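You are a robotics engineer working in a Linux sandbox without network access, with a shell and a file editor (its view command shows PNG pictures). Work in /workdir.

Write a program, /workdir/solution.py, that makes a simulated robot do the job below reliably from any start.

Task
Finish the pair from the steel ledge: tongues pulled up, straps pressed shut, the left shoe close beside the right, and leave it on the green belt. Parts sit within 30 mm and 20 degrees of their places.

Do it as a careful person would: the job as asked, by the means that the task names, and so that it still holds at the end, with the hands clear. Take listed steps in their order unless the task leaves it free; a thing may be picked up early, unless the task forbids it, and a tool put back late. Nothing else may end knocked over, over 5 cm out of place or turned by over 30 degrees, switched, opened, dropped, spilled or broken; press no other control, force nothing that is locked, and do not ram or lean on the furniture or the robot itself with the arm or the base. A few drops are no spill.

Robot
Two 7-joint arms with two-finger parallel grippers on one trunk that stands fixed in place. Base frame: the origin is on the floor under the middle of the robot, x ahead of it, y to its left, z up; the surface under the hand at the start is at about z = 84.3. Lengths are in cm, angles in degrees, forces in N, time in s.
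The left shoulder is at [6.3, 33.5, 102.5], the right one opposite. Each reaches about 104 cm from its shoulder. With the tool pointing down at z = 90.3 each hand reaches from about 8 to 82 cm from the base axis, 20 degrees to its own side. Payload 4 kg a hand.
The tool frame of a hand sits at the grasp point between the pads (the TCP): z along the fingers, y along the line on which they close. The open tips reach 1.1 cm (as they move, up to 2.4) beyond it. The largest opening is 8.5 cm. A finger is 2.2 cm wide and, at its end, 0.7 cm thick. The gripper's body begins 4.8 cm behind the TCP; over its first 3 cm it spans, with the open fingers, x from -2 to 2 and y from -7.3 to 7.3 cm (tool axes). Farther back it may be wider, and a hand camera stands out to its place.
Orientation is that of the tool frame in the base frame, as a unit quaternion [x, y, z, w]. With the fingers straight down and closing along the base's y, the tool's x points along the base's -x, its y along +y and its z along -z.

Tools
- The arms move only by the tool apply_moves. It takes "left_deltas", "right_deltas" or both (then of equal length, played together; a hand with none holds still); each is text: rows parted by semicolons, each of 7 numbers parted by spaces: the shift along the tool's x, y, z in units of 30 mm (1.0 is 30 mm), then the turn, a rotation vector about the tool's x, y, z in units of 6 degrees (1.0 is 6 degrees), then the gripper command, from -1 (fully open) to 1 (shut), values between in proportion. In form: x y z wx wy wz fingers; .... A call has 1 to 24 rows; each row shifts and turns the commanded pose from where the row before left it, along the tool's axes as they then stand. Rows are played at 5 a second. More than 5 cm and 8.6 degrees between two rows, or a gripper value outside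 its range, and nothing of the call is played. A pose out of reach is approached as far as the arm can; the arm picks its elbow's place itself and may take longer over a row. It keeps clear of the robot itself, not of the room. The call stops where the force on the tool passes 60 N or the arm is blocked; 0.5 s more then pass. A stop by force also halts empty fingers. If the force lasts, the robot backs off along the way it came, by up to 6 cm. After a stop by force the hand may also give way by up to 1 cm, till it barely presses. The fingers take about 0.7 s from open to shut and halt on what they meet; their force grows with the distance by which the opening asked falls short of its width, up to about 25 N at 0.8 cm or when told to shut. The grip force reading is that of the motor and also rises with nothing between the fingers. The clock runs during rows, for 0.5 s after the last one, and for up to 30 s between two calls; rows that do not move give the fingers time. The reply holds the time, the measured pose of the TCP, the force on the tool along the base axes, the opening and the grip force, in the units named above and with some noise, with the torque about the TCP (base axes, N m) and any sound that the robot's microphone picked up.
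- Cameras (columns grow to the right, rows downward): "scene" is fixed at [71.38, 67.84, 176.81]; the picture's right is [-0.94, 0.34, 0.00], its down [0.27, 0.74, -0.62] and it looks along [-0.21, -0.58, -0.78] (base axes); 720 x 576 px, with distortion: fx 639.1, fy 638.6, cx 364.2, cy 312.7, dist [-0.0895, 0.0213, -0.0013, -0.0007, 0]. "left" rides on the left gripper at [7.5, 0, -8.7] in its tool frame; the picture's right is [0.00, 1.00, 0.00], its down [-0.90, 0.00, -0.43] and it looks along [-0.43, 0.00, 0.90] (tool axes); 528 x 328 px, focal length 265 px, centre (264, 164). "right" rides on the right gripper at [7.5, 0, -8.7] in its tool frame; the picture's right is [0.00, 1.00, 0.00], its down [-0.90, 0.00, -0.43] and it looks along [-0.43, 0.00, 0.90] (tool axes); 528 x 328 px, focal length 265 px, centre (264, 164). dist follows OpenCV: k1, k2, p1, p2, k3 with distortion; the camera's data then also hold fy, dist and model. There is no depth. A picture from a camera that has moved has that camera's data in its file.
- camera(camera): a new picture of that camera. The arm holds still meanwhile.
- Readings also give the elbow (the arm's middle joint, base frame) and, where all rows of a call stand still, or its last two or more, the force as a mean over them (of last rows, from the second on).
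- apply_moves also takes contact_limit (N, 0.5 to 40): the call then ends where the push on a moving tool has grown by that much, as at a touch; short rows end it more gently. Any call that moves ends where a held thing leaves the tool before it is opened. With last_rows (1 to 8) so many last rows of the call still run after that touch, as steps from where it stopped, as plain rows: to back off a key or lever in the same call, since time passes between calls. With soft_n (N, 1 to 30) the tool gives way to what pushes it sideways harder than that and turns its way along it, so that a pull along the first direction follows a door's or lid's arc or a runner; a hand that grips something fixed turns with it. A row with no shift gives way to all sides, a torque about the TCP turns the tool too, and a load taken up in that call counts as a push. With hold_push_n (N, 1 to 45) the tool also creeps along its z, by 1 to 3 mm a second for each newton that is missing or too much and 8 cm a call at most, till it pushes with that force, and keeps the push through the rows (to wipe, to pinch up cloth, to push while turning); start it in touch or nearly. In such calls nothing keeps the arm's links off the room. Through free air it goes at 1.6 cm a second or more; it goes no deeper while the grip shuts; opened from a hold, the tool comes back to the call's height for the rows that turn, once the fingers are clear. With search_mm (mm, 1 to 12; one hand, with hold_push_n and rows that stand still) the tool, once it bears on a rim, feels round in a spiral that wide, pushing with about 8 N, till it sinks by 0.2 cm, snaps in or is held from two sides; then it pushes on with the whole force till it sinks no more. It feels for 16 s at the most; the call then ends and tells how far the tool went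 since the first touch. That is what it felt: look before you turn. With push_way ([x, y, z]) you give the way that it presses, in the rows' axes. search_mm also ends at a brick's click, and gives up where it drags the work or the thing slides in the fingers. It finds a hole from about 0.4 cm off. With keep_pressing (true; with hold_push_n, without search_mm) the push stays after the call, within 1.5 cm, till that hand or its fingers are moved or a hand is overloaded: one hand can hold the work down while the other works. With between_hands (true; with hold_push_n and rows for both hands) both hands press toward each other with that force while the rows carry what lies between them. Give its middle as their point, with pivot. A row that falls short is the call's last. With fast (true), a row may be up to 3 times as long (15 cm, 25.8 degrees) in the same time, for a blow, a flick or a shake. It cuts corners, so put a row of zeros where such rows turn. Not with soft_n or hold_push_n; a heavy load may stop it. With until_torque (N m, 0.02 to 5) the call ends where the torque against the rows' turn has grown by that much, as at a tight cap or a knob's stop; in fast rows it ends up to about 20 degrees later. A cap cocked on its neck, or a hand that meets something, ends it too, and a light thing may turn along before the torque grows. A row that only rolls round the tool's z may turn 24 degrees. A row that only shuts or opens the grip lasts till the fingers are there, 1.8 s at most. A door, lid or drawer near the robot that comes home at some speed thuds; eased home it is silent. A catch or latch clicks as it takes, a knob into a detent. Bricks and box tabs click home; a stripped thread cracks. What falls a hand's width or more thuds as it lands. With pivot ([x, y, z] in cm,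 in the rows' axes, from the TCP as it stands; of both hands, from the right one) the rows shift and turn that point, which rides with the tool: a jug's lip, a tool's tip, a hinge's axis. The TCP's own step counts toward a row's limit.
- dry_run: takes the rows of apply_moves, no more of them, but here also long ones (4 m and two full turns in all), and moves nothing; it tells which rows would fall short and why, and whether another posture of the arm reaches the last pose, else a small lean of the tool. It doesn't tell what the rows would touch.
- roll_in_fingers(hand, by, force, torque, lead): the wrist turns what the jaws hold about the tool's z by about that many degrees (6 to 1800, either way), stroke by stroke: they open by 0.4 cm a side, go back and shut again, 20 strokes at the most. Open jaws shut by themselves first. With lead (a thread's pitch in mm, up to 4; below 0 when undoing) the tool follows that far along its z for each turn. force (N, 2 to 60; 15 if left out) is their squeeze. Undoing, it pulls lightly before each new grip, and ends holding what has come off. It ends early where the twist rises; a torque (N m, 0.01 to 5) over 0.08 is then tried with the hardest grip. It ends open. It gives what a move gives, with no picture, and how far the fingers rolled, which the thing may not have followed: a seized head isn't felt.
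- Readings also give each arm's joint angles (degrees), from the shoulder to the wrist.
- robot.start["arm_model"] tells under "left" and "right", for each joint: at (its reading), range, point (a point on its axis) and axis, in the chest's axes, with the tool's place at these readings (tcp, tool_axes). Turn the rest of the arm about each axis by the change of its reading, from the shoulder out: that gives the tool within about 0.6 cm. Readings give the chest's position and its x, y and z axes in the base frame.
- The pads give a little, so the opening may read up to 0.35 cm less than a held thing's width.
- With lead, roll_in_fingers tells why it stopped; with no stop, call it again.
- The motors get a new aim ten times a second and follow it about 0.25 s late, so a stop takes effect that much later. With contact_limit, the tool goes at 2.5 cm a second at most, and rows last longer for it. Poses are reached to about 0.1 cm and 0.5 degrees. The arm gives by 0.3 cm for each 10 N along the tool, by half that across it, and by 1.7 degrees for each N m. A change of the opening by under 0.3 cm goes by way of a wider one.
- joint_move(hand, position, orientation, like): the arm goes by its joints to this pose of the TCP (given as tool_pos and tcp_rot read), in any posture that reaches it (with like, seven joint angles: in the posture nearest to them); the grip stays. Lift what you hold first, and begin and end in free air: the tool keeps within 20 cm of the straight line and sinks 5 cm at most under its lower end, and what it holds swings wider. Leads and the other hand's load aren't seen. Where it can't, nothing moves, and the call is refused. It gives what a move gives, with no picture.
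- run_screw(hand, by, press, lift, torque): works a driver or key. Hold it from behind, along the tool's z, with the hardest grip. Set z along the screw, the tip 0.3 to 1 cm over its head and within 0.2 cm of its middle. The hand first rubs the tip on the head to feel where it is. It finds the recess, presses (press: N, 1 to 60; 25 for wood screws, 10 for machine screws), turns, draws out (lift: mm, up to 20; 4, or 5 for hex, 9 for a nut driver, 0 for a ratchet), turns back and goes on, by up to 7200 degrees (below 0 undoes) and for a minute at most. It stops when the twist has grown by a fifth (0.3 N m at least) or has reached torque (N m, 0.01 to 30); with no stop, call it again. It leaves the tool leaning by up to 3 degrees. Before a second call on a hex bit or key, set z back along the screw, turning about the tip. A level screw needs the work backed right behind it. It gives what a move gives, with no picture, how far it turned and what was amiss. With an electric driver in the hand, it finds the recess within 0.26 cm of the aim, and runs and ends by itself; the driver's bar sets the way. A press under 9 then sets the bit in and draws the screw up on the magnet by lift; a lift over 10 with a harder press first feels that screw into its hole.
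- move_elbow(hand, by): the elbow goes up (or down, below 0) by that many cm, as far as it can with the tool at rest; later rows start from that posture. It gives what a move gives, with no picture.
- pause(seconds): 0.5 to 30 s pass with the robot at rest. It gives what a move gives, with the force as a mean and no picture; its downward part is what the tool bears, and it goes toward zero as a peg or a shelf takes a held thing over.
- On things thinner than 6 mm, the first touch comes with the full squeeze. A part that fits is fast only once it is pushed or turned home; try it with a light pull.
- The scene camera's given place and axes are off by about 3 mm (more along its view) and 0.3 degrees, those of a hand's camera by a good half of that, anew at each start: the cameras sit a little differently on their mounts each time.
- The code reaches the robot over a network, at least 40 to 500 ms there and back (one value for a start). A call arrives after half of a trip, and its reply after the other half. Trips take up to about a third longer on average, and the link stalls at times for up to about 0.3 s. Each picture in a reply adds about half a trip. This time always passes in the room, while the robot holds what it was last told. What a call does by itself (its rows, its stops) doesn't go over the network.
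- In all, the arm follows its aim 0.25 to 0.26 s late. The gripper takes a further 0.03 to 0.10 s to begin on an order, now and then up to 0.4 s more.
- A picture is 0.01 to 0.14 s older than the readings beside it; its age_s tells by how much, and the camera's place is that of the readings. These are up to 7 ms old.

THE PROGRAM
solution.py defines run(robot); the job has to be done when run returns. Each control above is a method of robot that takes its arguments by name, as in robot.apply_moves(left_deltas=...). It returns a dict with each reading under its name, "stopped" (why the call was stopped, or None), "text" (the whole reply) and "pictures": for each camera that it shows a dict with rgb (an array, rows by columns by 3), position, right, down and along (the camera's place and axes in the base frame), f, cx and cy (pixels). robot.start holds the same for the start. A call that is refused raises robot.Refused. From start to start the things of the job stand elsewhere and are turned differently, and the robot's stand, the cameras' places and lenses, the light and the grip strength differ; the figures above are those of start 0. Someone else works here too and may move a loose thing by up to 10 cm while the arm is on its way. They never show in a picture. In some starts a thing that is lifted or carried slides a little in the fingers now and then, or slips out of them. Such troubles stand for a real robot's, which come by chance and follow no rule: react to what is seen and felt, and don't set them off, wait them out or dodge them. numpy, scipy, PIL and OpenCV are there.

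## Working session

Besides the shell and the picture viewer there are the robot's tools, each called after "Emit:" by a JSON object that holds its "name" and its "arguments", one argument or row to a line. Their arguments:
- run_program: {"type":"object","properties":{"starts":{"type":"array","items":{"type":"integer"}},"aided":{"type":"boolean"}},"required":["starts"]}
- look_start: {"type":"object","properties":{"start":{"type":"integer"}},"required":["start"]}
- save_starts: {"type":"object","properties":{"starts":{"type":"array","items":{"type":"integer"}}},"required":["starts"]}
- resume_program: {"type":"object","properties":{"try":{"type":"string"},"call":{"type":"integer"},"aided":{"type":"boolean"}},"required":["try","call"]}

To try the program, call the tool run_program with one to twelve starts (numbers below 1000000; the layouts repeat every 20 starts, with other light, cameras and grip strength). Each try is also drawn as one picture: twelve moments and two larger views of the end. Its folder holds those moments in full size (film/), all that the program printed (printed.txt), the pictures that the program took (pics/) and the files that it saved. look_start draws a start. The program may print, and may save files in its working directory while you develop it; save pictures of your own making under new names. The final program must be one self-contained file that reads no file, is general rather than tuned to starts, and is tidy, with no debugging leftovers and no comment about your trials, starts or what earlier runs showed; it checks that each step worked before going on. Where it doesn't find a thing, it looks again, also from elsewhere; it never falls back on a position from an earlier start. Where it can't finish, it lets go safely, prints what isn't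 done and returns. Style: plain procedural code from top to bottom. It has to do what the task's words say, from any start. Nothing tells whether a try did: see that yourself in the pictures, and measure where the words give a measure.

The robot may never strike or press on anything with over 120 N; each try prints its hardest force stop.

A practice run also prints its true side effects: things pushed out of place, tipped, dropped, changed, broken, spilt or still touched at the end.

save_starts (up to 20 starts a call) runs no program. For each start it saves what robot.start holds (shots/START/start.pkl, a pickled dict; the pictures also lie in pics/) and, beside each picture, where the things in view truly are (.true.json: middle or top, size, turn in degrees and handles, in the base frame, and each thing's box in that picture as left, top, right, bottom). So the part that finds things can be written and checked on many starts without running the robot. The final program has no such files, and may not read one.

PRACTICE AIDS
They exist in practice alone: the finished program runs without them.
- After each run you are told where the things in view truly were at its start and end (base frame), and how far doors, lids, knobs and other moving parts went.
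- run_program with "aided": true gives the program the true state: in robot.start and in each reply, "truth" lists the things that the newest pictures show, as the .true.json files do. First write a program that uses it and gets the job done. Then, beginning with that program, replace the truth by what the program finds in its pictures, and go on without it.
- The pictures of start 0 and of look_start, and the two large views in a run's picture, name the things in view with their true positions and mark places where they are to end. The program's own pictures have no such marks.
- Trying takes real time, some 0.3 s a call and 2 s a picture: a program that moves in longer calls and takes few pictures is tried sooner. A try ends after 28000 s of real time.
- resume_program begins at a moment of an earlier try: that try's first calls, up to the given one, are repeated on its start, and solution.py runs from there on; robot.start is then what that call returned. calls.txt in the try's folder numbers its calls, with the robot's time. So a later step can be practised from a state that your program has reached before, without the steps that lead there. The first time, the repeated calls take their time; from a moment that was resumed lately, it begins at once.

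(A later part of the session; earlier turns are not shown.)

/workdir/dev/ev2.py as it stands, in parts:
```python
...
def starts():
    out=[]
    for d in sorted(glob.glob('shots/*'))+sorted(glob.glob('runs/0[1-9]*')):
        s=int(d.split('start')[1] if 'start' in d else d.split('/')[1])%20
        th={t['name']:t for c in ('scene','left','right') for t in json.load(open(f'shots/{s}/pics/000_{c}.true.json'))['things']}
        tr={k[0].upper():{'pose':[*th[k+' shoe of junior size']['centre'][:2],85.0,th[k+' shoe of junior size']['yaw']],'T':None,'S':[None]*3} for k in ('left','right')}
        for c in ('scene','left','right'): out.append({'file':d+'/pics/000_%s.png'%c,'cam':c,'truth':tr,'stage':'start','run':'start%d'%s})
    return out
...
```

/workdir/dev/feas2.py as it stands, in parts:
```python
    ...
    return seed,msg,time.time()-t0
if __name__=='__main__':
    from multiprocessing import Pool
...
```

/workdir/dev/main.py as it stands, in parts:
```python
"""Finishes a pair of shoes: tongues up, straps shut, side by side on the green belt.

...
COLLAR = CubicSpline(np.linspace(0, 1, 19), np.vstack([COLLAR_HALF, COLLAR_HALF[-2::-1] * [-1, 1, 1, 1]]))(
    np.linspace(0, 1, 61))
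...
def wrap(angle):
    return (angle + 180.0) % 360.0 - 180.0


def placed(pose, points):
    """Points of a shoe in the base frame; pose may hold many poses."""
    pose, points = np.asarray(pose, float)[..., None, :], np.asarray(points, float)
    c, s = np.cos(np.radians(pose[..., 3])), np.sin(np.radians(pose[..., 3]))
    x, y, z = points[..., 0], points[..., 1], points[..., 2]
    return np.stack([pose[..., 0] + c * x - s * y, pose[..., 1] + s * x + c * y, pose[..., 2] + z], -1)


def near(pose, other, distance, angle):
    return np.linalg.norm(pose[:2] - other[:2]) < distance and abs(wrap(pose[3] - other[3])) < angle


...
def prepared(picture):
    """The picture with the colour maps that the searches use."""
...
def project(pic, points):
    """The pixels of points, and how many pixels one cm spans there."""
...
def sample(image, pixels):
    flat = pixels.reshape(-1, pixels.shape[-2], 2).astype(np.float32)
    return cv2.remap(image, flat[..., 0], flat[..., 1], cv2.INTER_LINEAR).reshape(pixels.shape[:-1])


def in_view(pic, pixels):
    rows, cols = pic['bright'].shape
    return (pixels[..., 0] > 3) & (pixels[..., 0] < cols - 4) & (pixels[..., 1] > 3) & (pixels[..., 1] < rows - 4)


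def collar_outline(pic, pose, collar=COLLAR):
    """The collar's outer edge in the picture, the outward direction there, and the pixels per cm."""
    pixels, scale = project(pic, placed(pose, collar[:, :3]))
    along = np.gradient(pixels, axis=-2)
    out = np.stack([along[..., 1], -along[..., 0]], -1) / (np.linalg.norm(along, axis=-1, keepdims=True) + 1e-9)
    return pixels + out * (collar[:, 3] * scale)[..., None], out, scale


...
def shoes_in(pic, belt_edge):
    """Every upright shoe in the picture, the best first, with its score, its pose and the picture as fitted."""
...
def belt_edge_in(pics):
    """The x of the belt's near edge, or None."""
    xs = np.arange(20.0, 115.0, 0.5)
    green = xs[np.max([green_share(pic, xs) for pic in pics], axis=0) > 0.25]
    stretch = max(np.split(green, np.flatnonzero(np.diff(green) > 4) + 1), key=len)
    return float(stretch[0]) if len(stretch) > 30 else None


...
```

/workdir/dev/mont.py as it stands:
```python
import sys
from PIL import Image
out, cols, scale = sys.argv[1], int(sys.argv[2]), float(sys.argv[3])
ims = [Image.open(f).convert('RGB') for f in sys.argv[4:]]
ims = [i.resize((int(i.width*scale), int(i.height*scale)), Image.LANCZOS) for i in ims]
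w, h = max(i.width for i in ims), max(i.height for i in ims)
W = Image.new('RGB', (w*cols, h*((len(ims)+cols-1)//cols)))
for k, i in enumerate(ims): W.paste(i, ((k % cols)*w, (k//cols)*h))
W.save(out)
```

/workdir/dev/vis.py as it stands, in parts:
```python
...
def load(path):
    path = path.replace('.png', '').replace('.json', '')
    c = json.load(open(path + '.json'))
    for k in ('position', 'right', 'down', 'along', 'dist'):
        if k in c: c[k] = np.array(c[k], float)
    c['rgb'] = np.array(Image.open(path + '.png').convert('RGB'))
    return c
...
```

View /workdir/runs/015_start101/film.png

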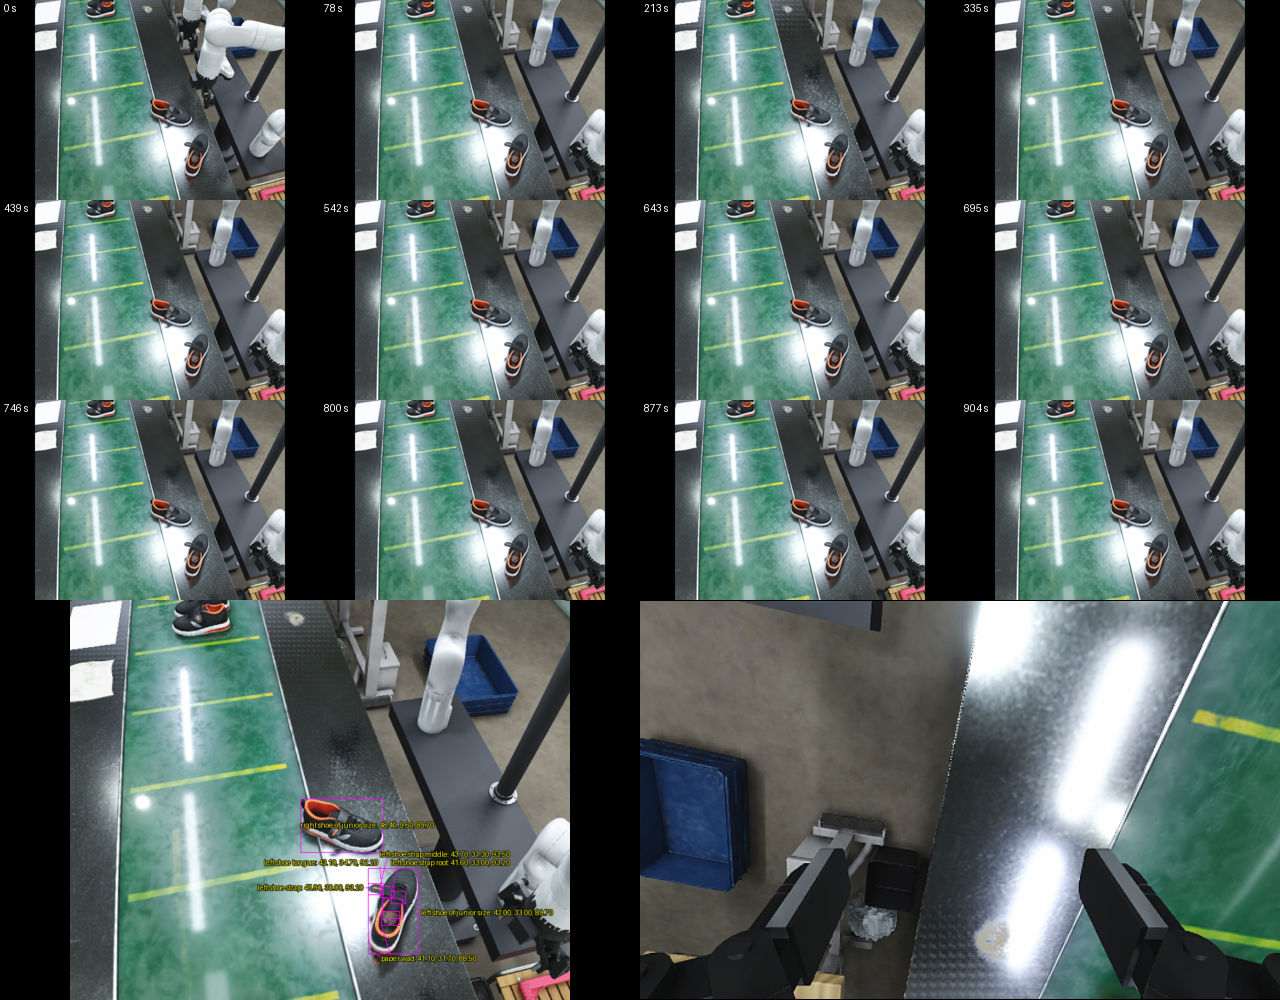

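```bash
cd /workdir && python3 - <<'EOF'
import sys; sys.path.insert(0,'dev')
from vis import load
exec(open('dev/main.py').read())
import glob
for run in ('runs/015_start101','runs/015_start104'):
    fs=sorted(glob.glob(run+'/pics/*.png'))
    pics=[prepared(load(f)) for f in fs[:3]]
    edge=belt_edge_in(pics); print(run,'edge',edge,[belt_edge_in([p]) for p in pics])
    LEAST_SCORE=0.3
    for f in fs[:7 if '101' in run else 40]:
        p=prepared(load(f)); print(' ',f[-13:],p['position'].round(),[(round(float(s['score']),2),s['pose'].round(1).tolist()) for s in shoes_in(p,edge)])
EOF
python3 dev/mont.py /tmp/m.png 3 0.8 runs/015_start101/pics/000_scene.png runs/015_start101/pics/000_left.png runs/015_start101/pics/000_right.png $(ls runs/015_start101/pics/*.png | sed -n 4,6p)
```

```text
runs/015_start101 edge 57.0 [60.0, 57.0, 59.0]
  /000_left.png [ 33.  22. 125.] [(0.92, [42.0, 32.9, 85.0, 145.2]), (0.71, [48.5, 9.7, 85.0, 56.8]), (0.47, [75.4, 54.1, 84.3, -94.0]), (0.33, [77.1, 66.4, 84.3, -77.1])]
  000_right.png [ 29.  -9. 124.] [(0.66, [48.4, 9.9, 85.0, 56.0])]
  000_scene.png [ 67.  69. 185.] [(0.93, [42.3, 34.0, 85.0, 145.7]), (0.77, [48.6, 10.8, 85.0, 57.6]), (0.31, [72.4, -81.9, 84.3, -163.8])]
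  /005_left.png [ 44.  14. 120.] []
  008_scene.png [ 67.  69. 185.] [(0.73, [48.6, 10.8, 85.0, 57.8]), (0.53, [42.3, 34.0, 85.0, 145.8]), (0.53, [42.3, 34.0, 85.0, 145.7])]
  /011_left.png [ 44.  14. 120.] []
  014_scene.png [ 67.  69. 185.] [(0.72, [48.6, 10.8, 85.0, 57.7]), (0.56, [42.3, 34.0, 85.0, 145.7]), (0.56, [42.3, 34.0, 85.0, 145.8]), (0.31, [72.4, -81.9, 84.3, -164.3])]
runs/015_start104 edge 40.5 [45.5, 40.5, 41.0]
  /000_left.png [ 29.  10. 126.] [(0.93, [36.7, 10.1, 85.0, 147.0]), (0.71, [60.4, 42.7, 84.3, -97.0])]
  000_right.png [ 33. -23. 127.] []
  000_scene.png [105.  22. 184.] [(0.93, [37.2, 9.3, 85.0, 147.8]), (0.89, [30.9, -15.7, 85.0, -58.8]), (0.61, [61.1, 43.1, 84.3, -94.2])]
  /005_left.png [ 30. -16. 121.] [(0.89, [29.9, -14.9, 85.0, -59.0])]
  /008_left.png [ 28. -16. 112.] [(0.79, [29.9, -14.9, 85.0, -58.9])]
  /022_left.png [ 31. -15. 113.] [(0.76, [32.6, -15.6, 85.0, -98.5])]
  /025_left.png [ 24. -14. 121.] [(0.84, [32.6, -15.5, 85.0, -98.6])]
  /029_left.png [ 26. -15. 112.] [(0.76, [32.6, -15.6, 85.0, -98.6])]
  /037_left.png [ 26. -15. 112.] [(0.77, [33.4, -15.6, 85.0, -99.5])]
  /041_left.png [ 42.  16. 121.] [(0.67, [36.6, 10.4, 85.0, 146.8])]
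  /044_left.png [ 40.  16. 112.] [(0.72, [36.6, 10.3, 85.0, 147.2])]
  /052_left.png [ 40.  16. 112.] [(0.85, [36.5, 10.2, 85.0, 146.7])]
  /056_left.png [ 40.  15. 122.] [(0.41, [36.6, 10.3, 85.0, 146.5])]
  058_scene.png [105.  22. 184.] [(0.91, [37.2, 9.2, 85.0, 147.4]), (0.88, [34.4, -16.6, 85.0, -100.8]), (0.6, [61.1, 43.1, 84.3, -94.3])]
  /060_left.png [ 40.  14. 122.] [(0.6, [36.6, 10.2, 85.0, 146.9])]
  /064_left.png [ 40.  14. 113.] [(0.85, [36.5, 10.2, 85.0, 146.9])]
  /073_left.png [ 43.  12. 113.] [(0.75, [36.5, 10.2, 85.0, 146.5])]
  /077_left.png [ 28. -15. 121.] [(0.76, [33.4, -15.6, 85.0, -99.2])]
  /080_left.png [ 28. -15. 112.] [(0.8, [33.4, -15.6, 85.0, -99.5])]
  /088_left.png [ 28. -19. 113.] [(0.98, [33.4, -15.7, 85.0, -99.5])]
  090_scene.png [105.  22. 184.] [(0.9, [37.2, 9.2, 85.0, 147.6]), (0.89, [34.4, -16.6, 85.0, -100.6]), (0.61, [61.1, 43.1, 84.3, -94.1])]
  /093_left.png [ 28. -15. 121.] [(0.53, [33.4, -15.6, 85.0, -99.3])]
  096_scene.png [105.  22. 184.] [(0.91, [37.2, 9.2, 85.0, 147.6]), (0.9, [34.4, -16.6, 85.0, -100.7]), (0.6, [61.1, 43.1, 84.3, -94.0])]
  099_right.png [ 29. -16. 121.] [(0.83, [33.8, -15.5, 85.0, -99.4])]
  102_right.png [ 29. -14. 112.] [(0.71, [33.8, -15.5, 85.0, -99.4])]
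  112_right.png [ 39. -12. 112.] [(0.75, [43.8, -11.7, 84.9, -85.4])]
  113_scene.png [105.  22. 184.] [(0.9, [37.2, 9.2, 85.0, 147.6]), (0.77, [43.9, -12.6, 84.8, -82.6]), (0.61, [61.1, 43.1, 84.3, -94.1])]
  116_right.png [ 38. -12. 121.] [(0.9, [43.8, -11.7, 84.8, -85.5])]
  119_right.png [ 39. -12. 112.] [(0.79, [43.8, -11.7, 84.9, -85.6])]
  131_right.png [ 56.  -5. 112.] [(0.88, [60.6, -4.7, 84.3, -89.8])]
  132_scene.png [105.  22. 184.] [(0.91, [61.0, -5.8, 84.3, -89.8]), (0.91, [37.2, 9.2, 85.0, 147.6]), (0.61, [61.1, 43.1, 84.3, -94.3])]
  /137_left.png [ 40.  15. 121.] [(0.59, [60.1, -4.4, 84.3, -90.7]), (0.38, [36.5, 10.3, 85.0, 146.6])]
  139_scene.png [105.  22. 184.] [(0.91, [61.0, -5.8, 84.3, -89.9]), (0.9, [37.2, 9.2, 85.0, 147.6]), (0.6, [61.1, 43.1, 84.3, -94.0])]
  /141_left.png [ 40.  14. 121.] [(0.72, [60.2, -4.6, 84.3, -91.1]), (0.52, [36.6, 10.2, 85.0, 146.9])]
  143_scene.png [105.  22. 184.] [(0.91, [61.0, -5.8, 84.3, -89.9]), (0.91, [37.2, 9.2, 85.0, 147.6]), (0.6, [61.1, 43.1, 84.3, -94.1])]
  /145_left.png [ 40.  14. 121.] [(0.89, [60.2, -4.4, 84.3, -89.8]), (0.7, [36.6, 10.2, 85.0, 146.7])]
  /148_left.png [ 39.  14. 113.] [(0.8, [36.5, 10.2, 85.0, 147.0])]
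  /162_left.png [ 55.   5. 112.] [(0.55, [60.6, 5.1, 84.3, -90.5]), (0.54, [60.1, -5.1, 84.3, -87.3])]
  /165_left.png [ 52.   5. 120.] [(0.75, [60.2, -4.8, 84.3, -90.0]), (0.64, [60.6, 5.2, 84.3, -90.1])]
  /167_left.png [ 54.   5. 112.] [(0.84, [60.7, 5.1, 84.3, -90.4]), (0.75, [60.2, -4.9, 84.3, -89.5])]
```

View /tmp/m.png

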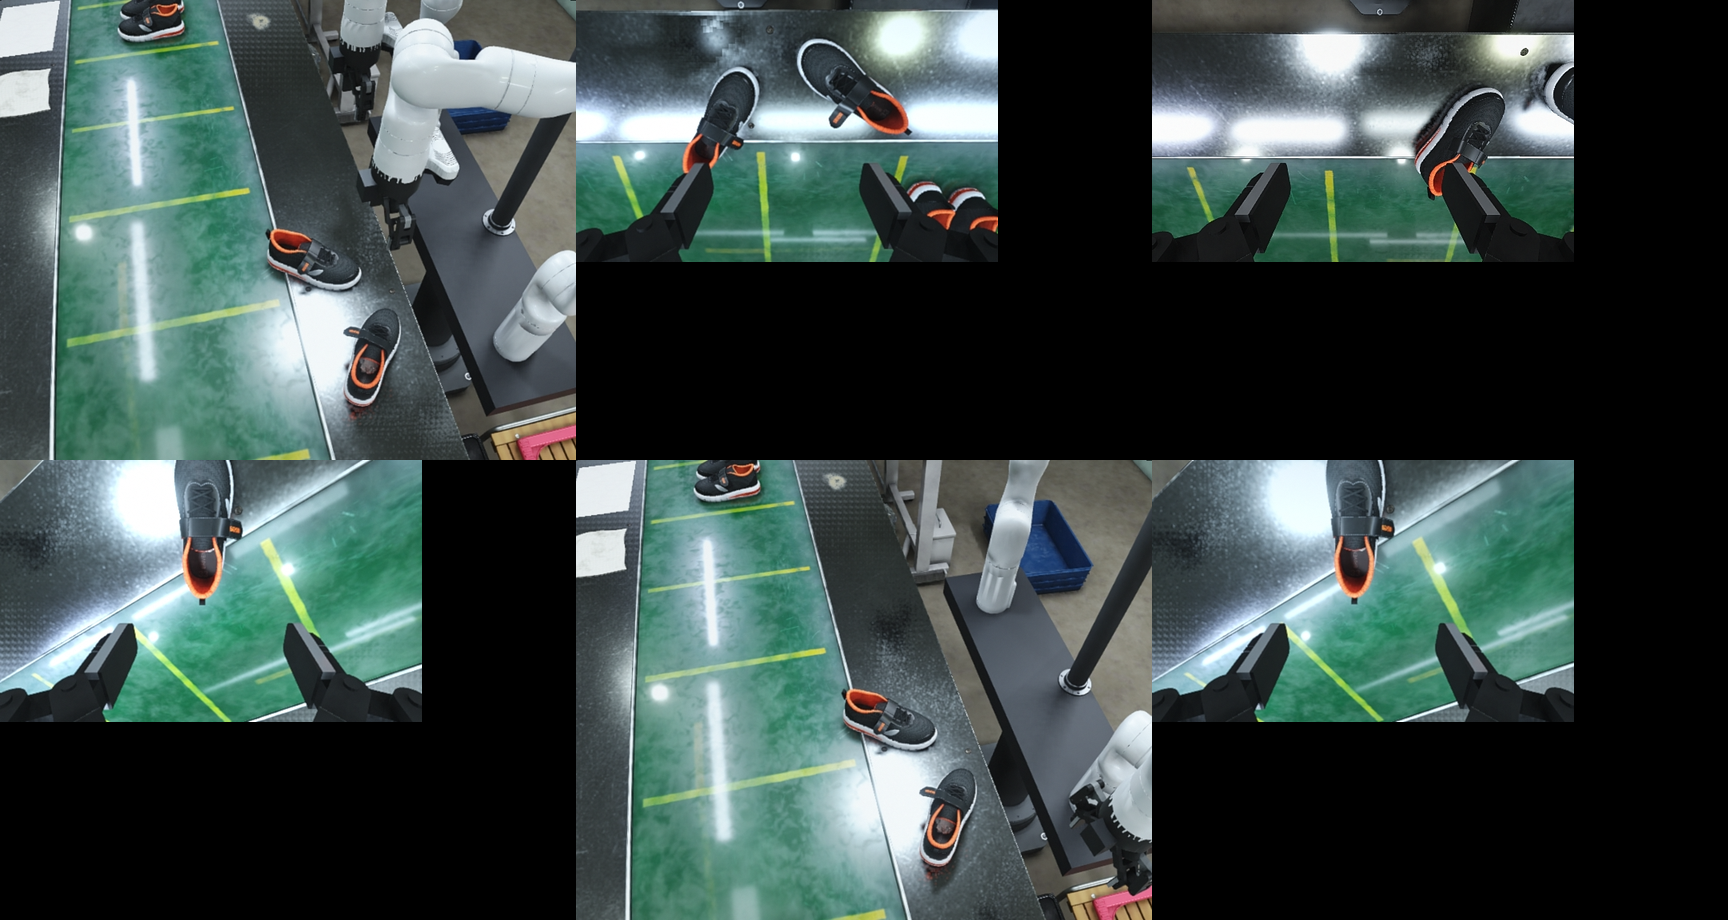

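```bash
cd /workdir && cat > dev/showmask.py <<'EOF'
import sys; sys.path.insert(0,'dev')
from vis import load
exec(open('dev/main.py').read())
rows=[]
for f in sys.argv[2:]:
    p=prepared(load(f)); rgb=np.asarray(p['rgb'])
    sl=(slice(30,210),slice(174,354))
    tiles=[rgb[sl],np.dstack([p['mask'][sl]*255]*3).astype(np.uint8),np.dstack([np.clip(p['orange'][sl]*2,0,255)]*3).astype(np.uint8)]
    rows.append(np.vstack([cv2.resize(t,None,fx=1.8,fy=1.8,interpolation=cv2.INTER_NEAREST) for t in tiles]))
    o=p['orange'][sl]>45; px=rgb[sl][o].astype(float)
    print(f,o.sum(),np.percentile(px,[10,50,90],axis=0).round().tolist())
cv2.imwrite(sys.argv[1],np.hstack(rows)[...,::-1])
EOF
python3 dev/showmask.py /tmp/m.png runs/015_start101/pics/005_left.png runs/015_start104/pics/056_left.png runs/015_start104/pics/137_left.png runs/015_start104/pics/162_left.png runs/015_start104/pics/093_left.png; cat dev/vis.py | head -20
```

```text
runs/015_start101/pics/005_left.png 1433 [[101.0, 30.0, 25.0], [232.0, 147.0, 104.0], [255.0, 199.0, 147.0]]
runs/015_start104/pics/056_left.png 1744 [[135.0, 67.0, 44.0], [245.0, 162.0, 109.0], [255.0, 188.0, 137.0]]
runs/015_start104/pics/137_left.png 1685 [[133.0, 65.0, 42.0], [244.0, 157.0, 106.0], [255.0, 185.0, 133.0]]
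runs/015_start104/pics/162_left.png 3417 [[135.0, 64.0, 40.0], [251.0, 155.0, 96.0], [255.0, 191.0, 130.0]]
runs/015_start104/pics/093_left.png 1642 [[139.0, 76.0, 56.0], [245.0, 152.0, 103.0], [255.0, 181.0, 142.0]]
import json, numpy as np, cv2, glob, os
from PIL import Image
def load(path):
    path = path.replace('.png', '').replace('.json', '')
    c = json.load(open(path + '.json'))
    for k in ('position', 'right', 'down', 'along', 'dist'):
        if k in c: c[k] = np.array(c[k], float)
    c['rgb'] = np.array(Image.open(path + '.png').convert('RGB'))
    return c
def project(c, P):
    d = np.asarray(P, float) - c['position']
    z = d @ c['along']; x = d @ c['right'] / z; y = d @ c['down'] / z
    if 'dist' in c:
        k1, k2, p1, p2, k3 = c['dist']; r2 = x*x + y*y
        s = 1 + r2*(k1 + r2*(k2 + r2*k3))
        x, y = x*s + 2*p1*x*y + p2*(r2 + 2*x*x), y*s + p1*(r2 + 2*y*y) + 2*p2*x*y
    return np.stack([c['cx'] + c['f']*x, c['cy'] + c.get('fy', c['f'])*y], -1)
def toworld(pose, P, z0=85.0):
    x, y, yaw = pose[:3]; a = np.radians(yaw); P = np.asarray(P, float)
    return np.stack([x + P[..., 0]*np.cos(a) - P[..., 1]*np.sin(a), y + P[..., 0]*np.sin(a) + P[..., 1]*np.cos(a), z0 + P[..., 2]], -1)
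```

View /tmp/m.png

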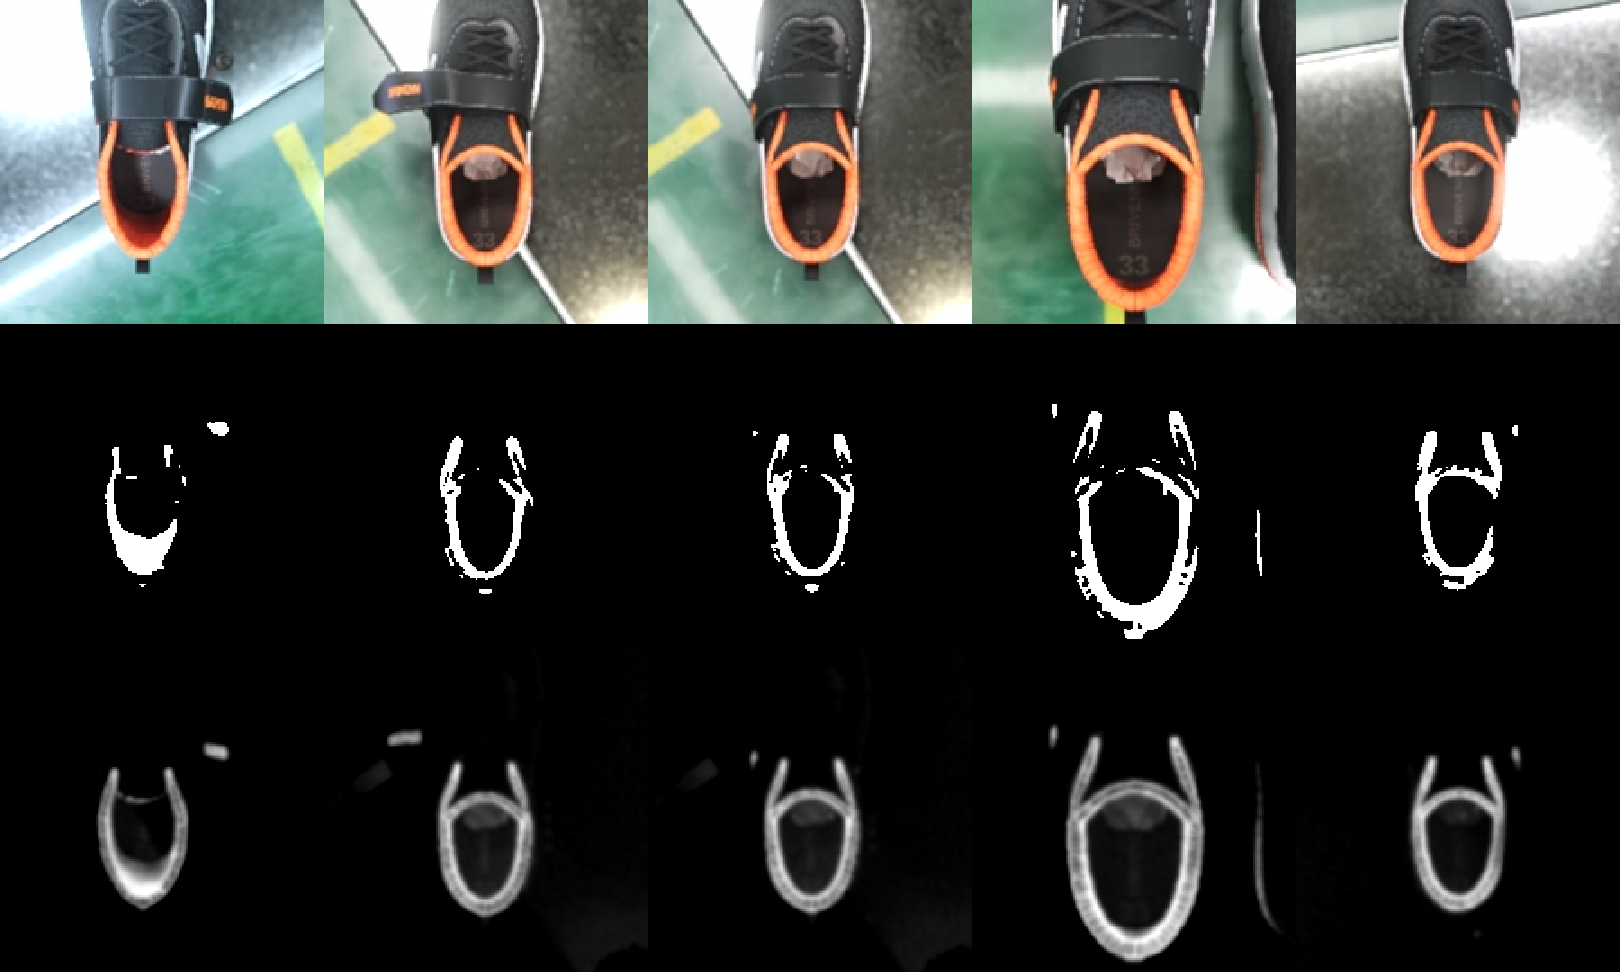

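Emit:
{"name": "save_starts", "arguments": {
  "starts": [200,201,202,203,204,205,206,207,208,209,210,211,212,213,214,215,216,217,218,219]
}}

```text
shots/200: start.pkl, pics/000_scene.true.json, pics/000_right.true.json, pics/000_left.true.json
shots/201: start.pkl, pics/000_scene.true.json, pics/000_right.true.json, pics/000_left.true.json
shots/202: start.pkl, pics/000_scene.true.json, pics/000_right.true.json, pics/000_left.true.json
shots/203: start.pkl, pics/000_scene.true.json, pics/000_right.true.json, pics/000_left.true.json
shots/204: start.pkl, pics/000_scene.true.json, pics/000_right.true.json, pics/000_left.true.json
shots/205: start.pkl, pics/000_scene.true.json, pics/000_right.true.json, pics/000_left.true.json
shots/206: start.pkl, pics/000_scene.true.json, pics/000_right.true.json, pics/000_left.true.json
shots/207: start.pkl, pics/000_scene.true.json, pics/000_right.true.json, pics/000_left.true.json
shots/208: start.pkl, pics/000_scene.true.json, pics/000_right.true.json, pics/000_left.true.json
shots/209: start.pkl, pics/000_scene.true.json, pics/000_right.true.json, pics/000_left.true.json
shots/210: start.pkl, pics/000_scene.true.json, pics/000_right.true.json, pics/000_left.true.json
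shots/211: start.pkl, pics/000_scene.true.json, pics/000_right.true.json, pics/000_left.true.json
shots/212: start.pkl, pics/000_scene.true.json, pics/000_right.true.json, pics/000_left.true.json
shots/213: start.pkl, pics/000_scene.true.json, pics/000_right.true.json, pics/000_left.true.json
shots/214: start.pkl, pics/000_scene.true.json, pics/000_right.true.json, pics/000_left.true.json
shots/215: start.pkl, pics/000_scene.true.json, pics/000_right.true.json, pics/000_left.true.json
shots/216: start.pkl, pics/000_scene.true.json, pics/000_right.true.json, pics/000_left.true.json
shots/217: start.pkl, pics/000_scene.true.json, pics/000_right.true.json, pics/000_left.true.json
shots/218: start.pkl, pics/000_scene.true.json, pics/000_right.true.json, pics/000_left.true.json
shots/219: start.pkl, pics/000_scene.true.json, pics/000_right.true.json, pics/000_left.true.json
```

```bash
cd /workdir; ls shots | wc -l
```

```text
40
```

Emit:
{"name": "save_starts", "arguments": {
  "starts": [220,221,222,223,224,225,226,227,228,229,230,231,232,233,234,235,236,237,238,239]
}}

```text
shots/220: start.pkl, pics/000_scene.true.json, pics/000_right.true.json, pics/000_left.true.json
shots/221: start.pkl, pics/000_scene.true.json, pics/000_right.true.json, pics/000_left.true.json
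shots/222: start.pkl, pics/000_scene.true.json, pics/000_right.true.json, pics/000_left.true.json
shots/223: start.pkl, pics/000_scene.true.json, pics/000_right.true.json, pics/000_left.true.json
shots/224: start.pkl, pics/000_scene.true.json, pics/000_right.true.json, pics/000_left.true.json
shots/225: start.pkl, pics/000_scene.true.json, pics/000_right.true.json, pics/000_left.true.json
shots/226: start.pkl, pics/000_scene.true.json, pics/000_right.true.json, pics/000_left.true.json
shots/227: start.pkl, pics/000_scene.true.json, pics/000_right.true.json, pics/000_left.true.json
shots/228: start.pkl, pics/000_scene.true.json, pics/000_right.true.json, pics/000_left.true.json
shots/229: start.pkl, pics/000_scene.true.json, pics/000_right.true.json, pics/000_left.true.json
shots/230: start.pkl, pics/000_scene.true.json, pics/000_right.true.json, pics/000_left.true.json
shots/231: start.pkl, pics/000_scene.true.json, pics/000_right.true.json, pics/000_left.true.json
shots/232: start.pkl, pics/000_scene.true.json, pics/000_right.true.json, pics/000_left.true.json
shots/233: start.pkl, pics/000_scene.true.json, pics/000_right.true.json, pics/000_left.true.json
shots/234: start.pkl, pics/000_scene.true.json, pics/000_right.true.json, pics/000_left.true.json
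shots/235: start.pkl, pics/000_scene.true.json, pics/000_right.true.json, pics/000_left.true.json
shots/236: start.pkl, pics/000_scene.true.json, pics/000_right.true.json, pics/000_left.true.json
shots/237: start.pkl, pics/000_scene.true.json, pics/000_right.true.json, pics/000_left.true.json
shots/238: start.pkl, pics/000_scene.true.json, pics/000_right.true.json, pics/000_left.true.json
shots/239: start.pkl, pics/000_scene.true.json, pics/000_right.true.json, pics/000_left.true.json
```

Emit:
{"name": "save_starts", "arguments": {
  "starts": [240,241,242,243,244,245,246,247,248,249,250,251,252,253,254,255,256,257,258,259]
}}

```text
shots/240: start.pkl, pics/000_scene.true.json, pics/000_right.true.json, pics/000_left.true.json
shots/241: start.pkl, pics/000_scene.true.json, pics/000_right.true.json, pics/000_left.true.json
shots/242: start.pkl, pics/000_scene.true.json, pics/000_right.true.json, pics/000_left.true.json
shots/243: start.pkl, pics/000_scene.true.json, pics/000_right.true.json, pics/000_left.true.json
shots/244: start.pkl, pics/000_scene.true.json, pics/000_right.true.json, pics/000_left.true.json
shots/245: start.pkl, pics/000_scene.true.json, pics/000_right.true.json, pics/000_left.true.json
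shots/246: start.pkl, pics/000_scene.true.json, pics/000_right.true.json, pics/000_left.true.json
shots/247: start.pkl, pics/000_scene.true.json, pics/000_right.true.json, pics/000_left.true.json
shots/248: start.pkl, pics/000_scene.true.json, pics/000_right.true.json, pics/000_left.true.json
shots/249: start.pkl, pics/000_scene.true.json, pics/000_right.true.json, pics/000_left.true.json
shots/250: start.pkl, pics/000_scene.true.json, pics/000_right.true.json, pics/000_left.true.json
shots/251: start.pkl, pics/000_scene.true.json, pics/000_right.true.json, pics/000_left.true.json
shots/252: start.pkl, pics/000_scene.true.json, pics/000_right.true.json, pics/000_left.true.json
shots/253: start.pkl, pics/000_scene.true.json, pics/000_right.true.json, pics/000_left.true.json
shots/254: start.pkl, pics/000_scene.true.json, pics/000_right.true.json, pics/000_left.true.json
shots/255: start.pkl, pics/000_scene.true.json, pics/000_right.true.json, pics/000_left.true.json
shots/256: start.pkl, pics/000_scene.true.json, pics/000_right.true.json, pics/000_left.true.json
shots/257: start.pkl, pics/000_scene.true.json, pics/000_right.true.json, pics/000_left.true.json
shots/258: start.pkl, pics/000_scene.true.json, pics/000_right.true.json, pics/000_left.true.json
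shots/259: start.pkl, pics/000_scene.true.json, pics/000_right.true.json, pics/000_left.true.json
```

Emit:
{"name": "save_starts", "arguments": {
  "starts": [260,261,262,263,264,265,266,267,268,269,270,271,272,273,274,275,276,277,278,279]
}}

```text
shots/260: start.pkl, pics/000_scene.true.json, pics/000_right.true.json, pics/000_left.true.json
shots/261: start.pkl, pics/000_scene.true.json, pics/000_right.true.json, pics/000_left.true.json
shots/262: start.pkl, pics/000_scene.true.json, pics/000_right.true.json, pics/000_left.true.json
shots/263: start.pkl, pics/000_scene.true.json, pics/000_right.true.json, pics/000_left.true.json
shots/264: start.pkl, pics/000_scene.true.json, pics/000_right.true.json, pics/000_left.true.json
shots/265: start.pkl, pics/000_scene.true.json, pics/000_right.true.json, pics/000_left.true.json
shots/266: start.pkl, pics/000_scene.true.json, pics/000_right.true.json, pics/000_left.true.json
shots/267: start.pkl, pics/000_scene.true.json, pics/000_right.true.json, pics/000_left.true.json
shots/268: start.pkl, pics/000_scene.true.json, pics/000_right.true.json, pics/000_left.true.json
shots/269: start.pkl, pics/000_scene.true.json, pics/000_right.true.json, pics/000_left.true.json
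shots/270: start.pkl, pics/000_scene.true.json, pics/000_right.true.json, pics/000_left.true.json
shots/271: start.pkl, pics/000_scene.true.json, pics/000_right.true.json, pics/000_left.true.json
shots/272: start.pkl, pics/000_scene.true.json, pics/000_right.true.json, pics/000_left.true.json
shots/273: start.pkl, pics/000_scene.true.json, pics/000_right.true.json, pics/000_left.true.json
shots/274: start.pkl, pics/000_scene.true.json, pics/000_right.true.json, pics/000_left.true.json
shots/275: start.pkl, pics/000_scene.true.json, pics/000_right.true.json, pics/000_left.true.json
shots/276: start.pkl, pics/000_scene.true.json, pics/000_right.true.json, pics/000_left.true.json
shots/277: start.pkl, pics/000_scene.true.json, pics/000_right.true.json, pics/000_left.true.json
shots/278: start.pkl, pics/000_scene.true.json, pics/000_right.true.json, pics/000_left.true.json
shots/279: start.pkl, pics/000_scene.true.json, pics/000_right.true.json, pics/000_left.true.json
```

Emit:
{"name": "save_starts", "arguments": {
  "starts": [280,281,282,283,284,285,286,287,288,289,290,291,292,293,294,295,296,297,298,299]
}}

```text
shots/280: start.pkl, pics/000_scene.true.json, pics/000_right.true.json, pics/000_left.true.json
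shots/281: start.pkl, pics/000_scene.true.json, pics/000_right.true.json, pics/000_left.true.json
shots/282: start.pkl, pics/000_scene.true.json, pics/000_right.true.json, pics/000_left.true.json
shots/283: start.pkl, pics/000_scene.true.json, pics/000_right.true.json, pics/000_left.true.json
shots/284: start.pkl, pics/000_scene.true.json, pics/000_right.true.json, pics/000_left.true.json
shots/285: start.pkl, pics/000_scene.true.json, pics/000_right.true.json, pics/000_left.true.json
shots/286: start.pkl, pics/000_scene.true.json, pics/000_right.true.json, pics/000_left.true.json
shots/287: start.pkl, pics/000_scene.true.json, pics/000_right.true.json, pics/000_left.true.json
shots/288: start.pkl, pics/000_scene.true.json, pics/000_right.true.json, pics/000_left.true.json
shots/289: start.pkl, pics/000_scene.true.json, pics/000_right.true.json, pics/000_left.true.json
shots/290: start.pkl, pics/000_scene.true.json, pics/000_right.true.json, pics/000_left.true.json
shots/291: start.pkl, pics/000_scene.true.json, pics/000_right.true.json, pics/000_left.true.json
shots/292: start.pkl, pics/000_scene.true.json, pics/000_right.true.json, pics/000_left.true.json
shots/293: start.pkl, pics/000_scene.true.json, pics/000_right.true.json, pics/000_left.true.json
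shots/294: start.pkl, pics/000_scene.true.json, pics/000_right.true.json, pics/000_left.true.json
shots/295: start.pkl, pics/000_scene.true.json, pics/000_right.true.json, pics/000_left.true.json
shots/296: start.pkl, pics/000_scene.true.json, pics/000_right.true.json, pics/000_left.true.json
shots/297: start.pkl, pics/000_scene.true.json, pics/000_right.true.json, pics/000_left.true.json
shots/298: start.pkl, pics/000_scene.true.json, pics/000_right.true.json, pics/000_left.true.json
shots/299: start.pkl, pics/000_scene.true.json, pics/000_right.true.json, pics/000_left.true.json
```

```bash
cd /workdir && cat > dev/ev4.py <<'EOF'
# start pictures of all saved starts: detection per picture and the whole survey
import sys, pickle; sys.path.insert(0,'dev')
from vis import load
import json,glob,os
exec(open(os.environ.get('MAIN','dev/main.py')).read())
USE=LEAST_SCORE; LEAST_SCORE=0.25
def layout(s):
    th={t['name']:t for k in (s%20,s%20+200,s%20+220) for c in ('scene','left','right') for t in json.load(open(f'shots/{k}/pics/000_{c}.true.json'))['things']}
    return {k[0].upper():np.array([*th[k+' shoe of junior size']['centre'][:2],85.0,th[k+' shoe of junior size']['yaw']]) for k in ('left','right')}, th['green belt']['top']
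def one(d):
    s=int(d.split('start')[1] if 'start' in d else d.split('/')[1]); tr,b=layout(s); rows=[]
    pics={c:prepared(load(d+'/pics/000_%s.png'%c)) for c in ('scene','left','right')}
    edge=belt_edge_in(list(pics.values())); rows.append(dict(k='E',file=d,err=None if edge is None else edge-(b[0]-25)))
    for c,pic in pics.items():
        f=d+'/pics/000_%s.png'%c; S=shoes_in(pic,b[0]-25); used=set()
        for k,p in tr.items():
            o=collar_outline(pic,p)[0]; vis=in_view(pic,o).mean(); px,sc=project(pic,placed(p,COLLAR[:,:3]))
            col=np.median(np.stack([sample(np.asarray(pic['rgb'],np.float32)[...,i],px[8:-8]) for i in range(3)],-1),0)
            m=[i for i,x in enumerate(S) if near(x['pose'],p,3,15)]; used|=set(m)
            rows.append(dict(k=k,file=f,cam=c,vis=vis,col=col,px=px.mean(0),scale=sc.mean(),score=S[m[0]]['score'] if m else 0,shown=np.mean(sample(cv2.dilate(pic['orange'],np.ones((9,9))),px)>25)))
        for i,x in enumerate(S):
            if i not in used:
                fin=abs(x['pose'][0]-(b[0]-4.5))<5 and abs(wrap(x['pose'][3]+95))<15 and abs(x['pose'][1]-b[1])>40
                rows.append(dict(file=f,cam=c,k='F' if fin else 'X',score=x['score'],pose=x['pose']))
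    return rows
if __name__=='__main__':
    from multiprocessing import Pool
    R=sum(Pool(2).map(one,sorted(glob.glob('shots/*'))+sorted(glob.glob('runs/01[05-9]*'))+sorted(glob.glob('runs/011*'))),[]); pickle.dump(R,open('/tmp/E4.pkl','wb'))
    P=lambda v:np.percentile(v,[0,1,5,25,50,95,100]).round(2)
    E=[r['err'] for r in R if r['k']=='E']; print('edge none',sum(e is None for e in E),P([e for e in E if e is not None]),[(r['file'],r['err']) for r in R if r['k']=='E' and (r['err'] is None or abs(r['err'])>3)])
    for c in ('scene','hand'):
        G=[r for r in R if r['k'] in 'LR' and (r['cam']=='scene')==(c=='scene') and r['vis']==1 and r['shown']>0.93]
        print(c,len(G),P([r['score'] for r in G]),'below use',sum(r['score']<USE for r in G))
        print('   ',[(r['file'].replace('/pics/000','').replace('.png','')[5:],r['k'],round(float(r['score']),2)) for r in sorted(G,key=lambda r:r['score'])[:8]])
    print('false',[(r['file'].replace('/pics/000','')[5:],round(float(r['score']),2),r['pose'].round().tolist()) for r in sorted((r for r in R if r['k']=='X'),key=lambda r:-r['score'])[:6]])
EOF
time python3 dev/ev4.py; cat > dev/tiles.py <<'EOF'
import pickle,numpy as np,cv2,sys
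R=pickle.load(open('/tmp/E4.pkl','rb'))
G=[r for r in R if r['k'] in 'LR' and r['vis']==1 and r['shown']>0.93]
H=[r for r in G if r['cam']!='scene']
def tile(r):
    im=cv2.imread(r['file']); h=int(r['scale']*11); im=cv2.copyMakeBorder(im,h,h,h,h,cv2.BORDER_CONSTANT); x,y=r['px'].astype(int)
    t=cv2.resize(im[y:y+2*h,x:x+2*h],(190,190)); cv2.putText(t,'%s %.2f'%(r['file'].split('/')[1][-8:],r['score']),(2,14),0,0.5,(255,255,0),1); return t
rows=[sorted(H,key=lambda r:-r['col'][1])[:8],sorted(H,key=lambda r:r['col'][0])[:8],sorted(H,key=lambda r:r['score'])[:8],sorted([r for r in G if r['cam']=='scene'],key=lambda r:r['score'])[:8]]
for row in rows[:2]: print([r['col'].astype(int).tolist() for r in row])
cv2.imwrite('/tmp/m.png',np.vstack([np.hstack([tile(r) for r in row]) for row in rows]))
EOF
python3 dev/tiles.py
```

```text
edge none 0 [-0.5  -0.5  -0.38  0.    0.5   2.5   5.5 ] [('shots/246', 3.5), ('shots/278', 4.5), ('shots/287', 5.5), ('runs/011_start37', 3.5)]
scene 288 [0.   0.71 0.82 0.9  0.93 0.97 0.99] below use 2
    [('/219_scene', 'R', 0.0), ('/239_scene', 'L', 0.44), ('/234_scene', 'L', 0.62), ('/207_scene', 'R', 0.72), ('/285_scene', 'R', 0.75), ('015_start101_scene', 'R', 0.77), ('/9_scene', 'L', 0.77), ('011_start41_scene', 'L', 0.78)]
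hand 256 [0.74 0.81 0.83 0.92 0.95 0.98 0.99] below use 0
    [('/203_right', 'R', 0.74), ('/256_right', 'L', 0.75), ('/15_left', 'R', 0.81), ('/6_left', 'R', 0.81), ('/4_left', 'L', 0.81), ('011_start36_right', 'L', 0.81), ('/284_left', 'L', 0.82), ('/1_right', 'R', 0.82)]
false [('/214_scene.png', 0.49, [42.0, 24.0, 85.0, -48.0]), ('/292_scene.png', 0.47, [27.0, 41.0, 85.0, -6.0]), ('/3_scene.png', 0.44, [29.0, 30.0, 85.0, 92.0]), ('/252_scene.png', 0.42, [46.0, 25.0, 85.0, 59.0]), ('/297_scene.png', 0.4, [47.0, 13.0, 85.0, 32.0]), ('/212_scene.png', 0.4, [54.0, 29.0, 85.0, -34.0])]
[[252, 146, 85], [253, 139, 79], [250, 139, 86], [253, 138, 78], [253, 134, 82], [251, 133, 84], [252, 132, 77], [253, 131, 72]]
[[53, 45, 48], [122, 38, 21], [136, 52, 33], [137, 46, 29], [145, 99, 54], [146, 87, 41], [149, 82, 52], [157, 100, 77]]
real	0m54.134s
user	1m37.979s
sys	0m4.270s
```

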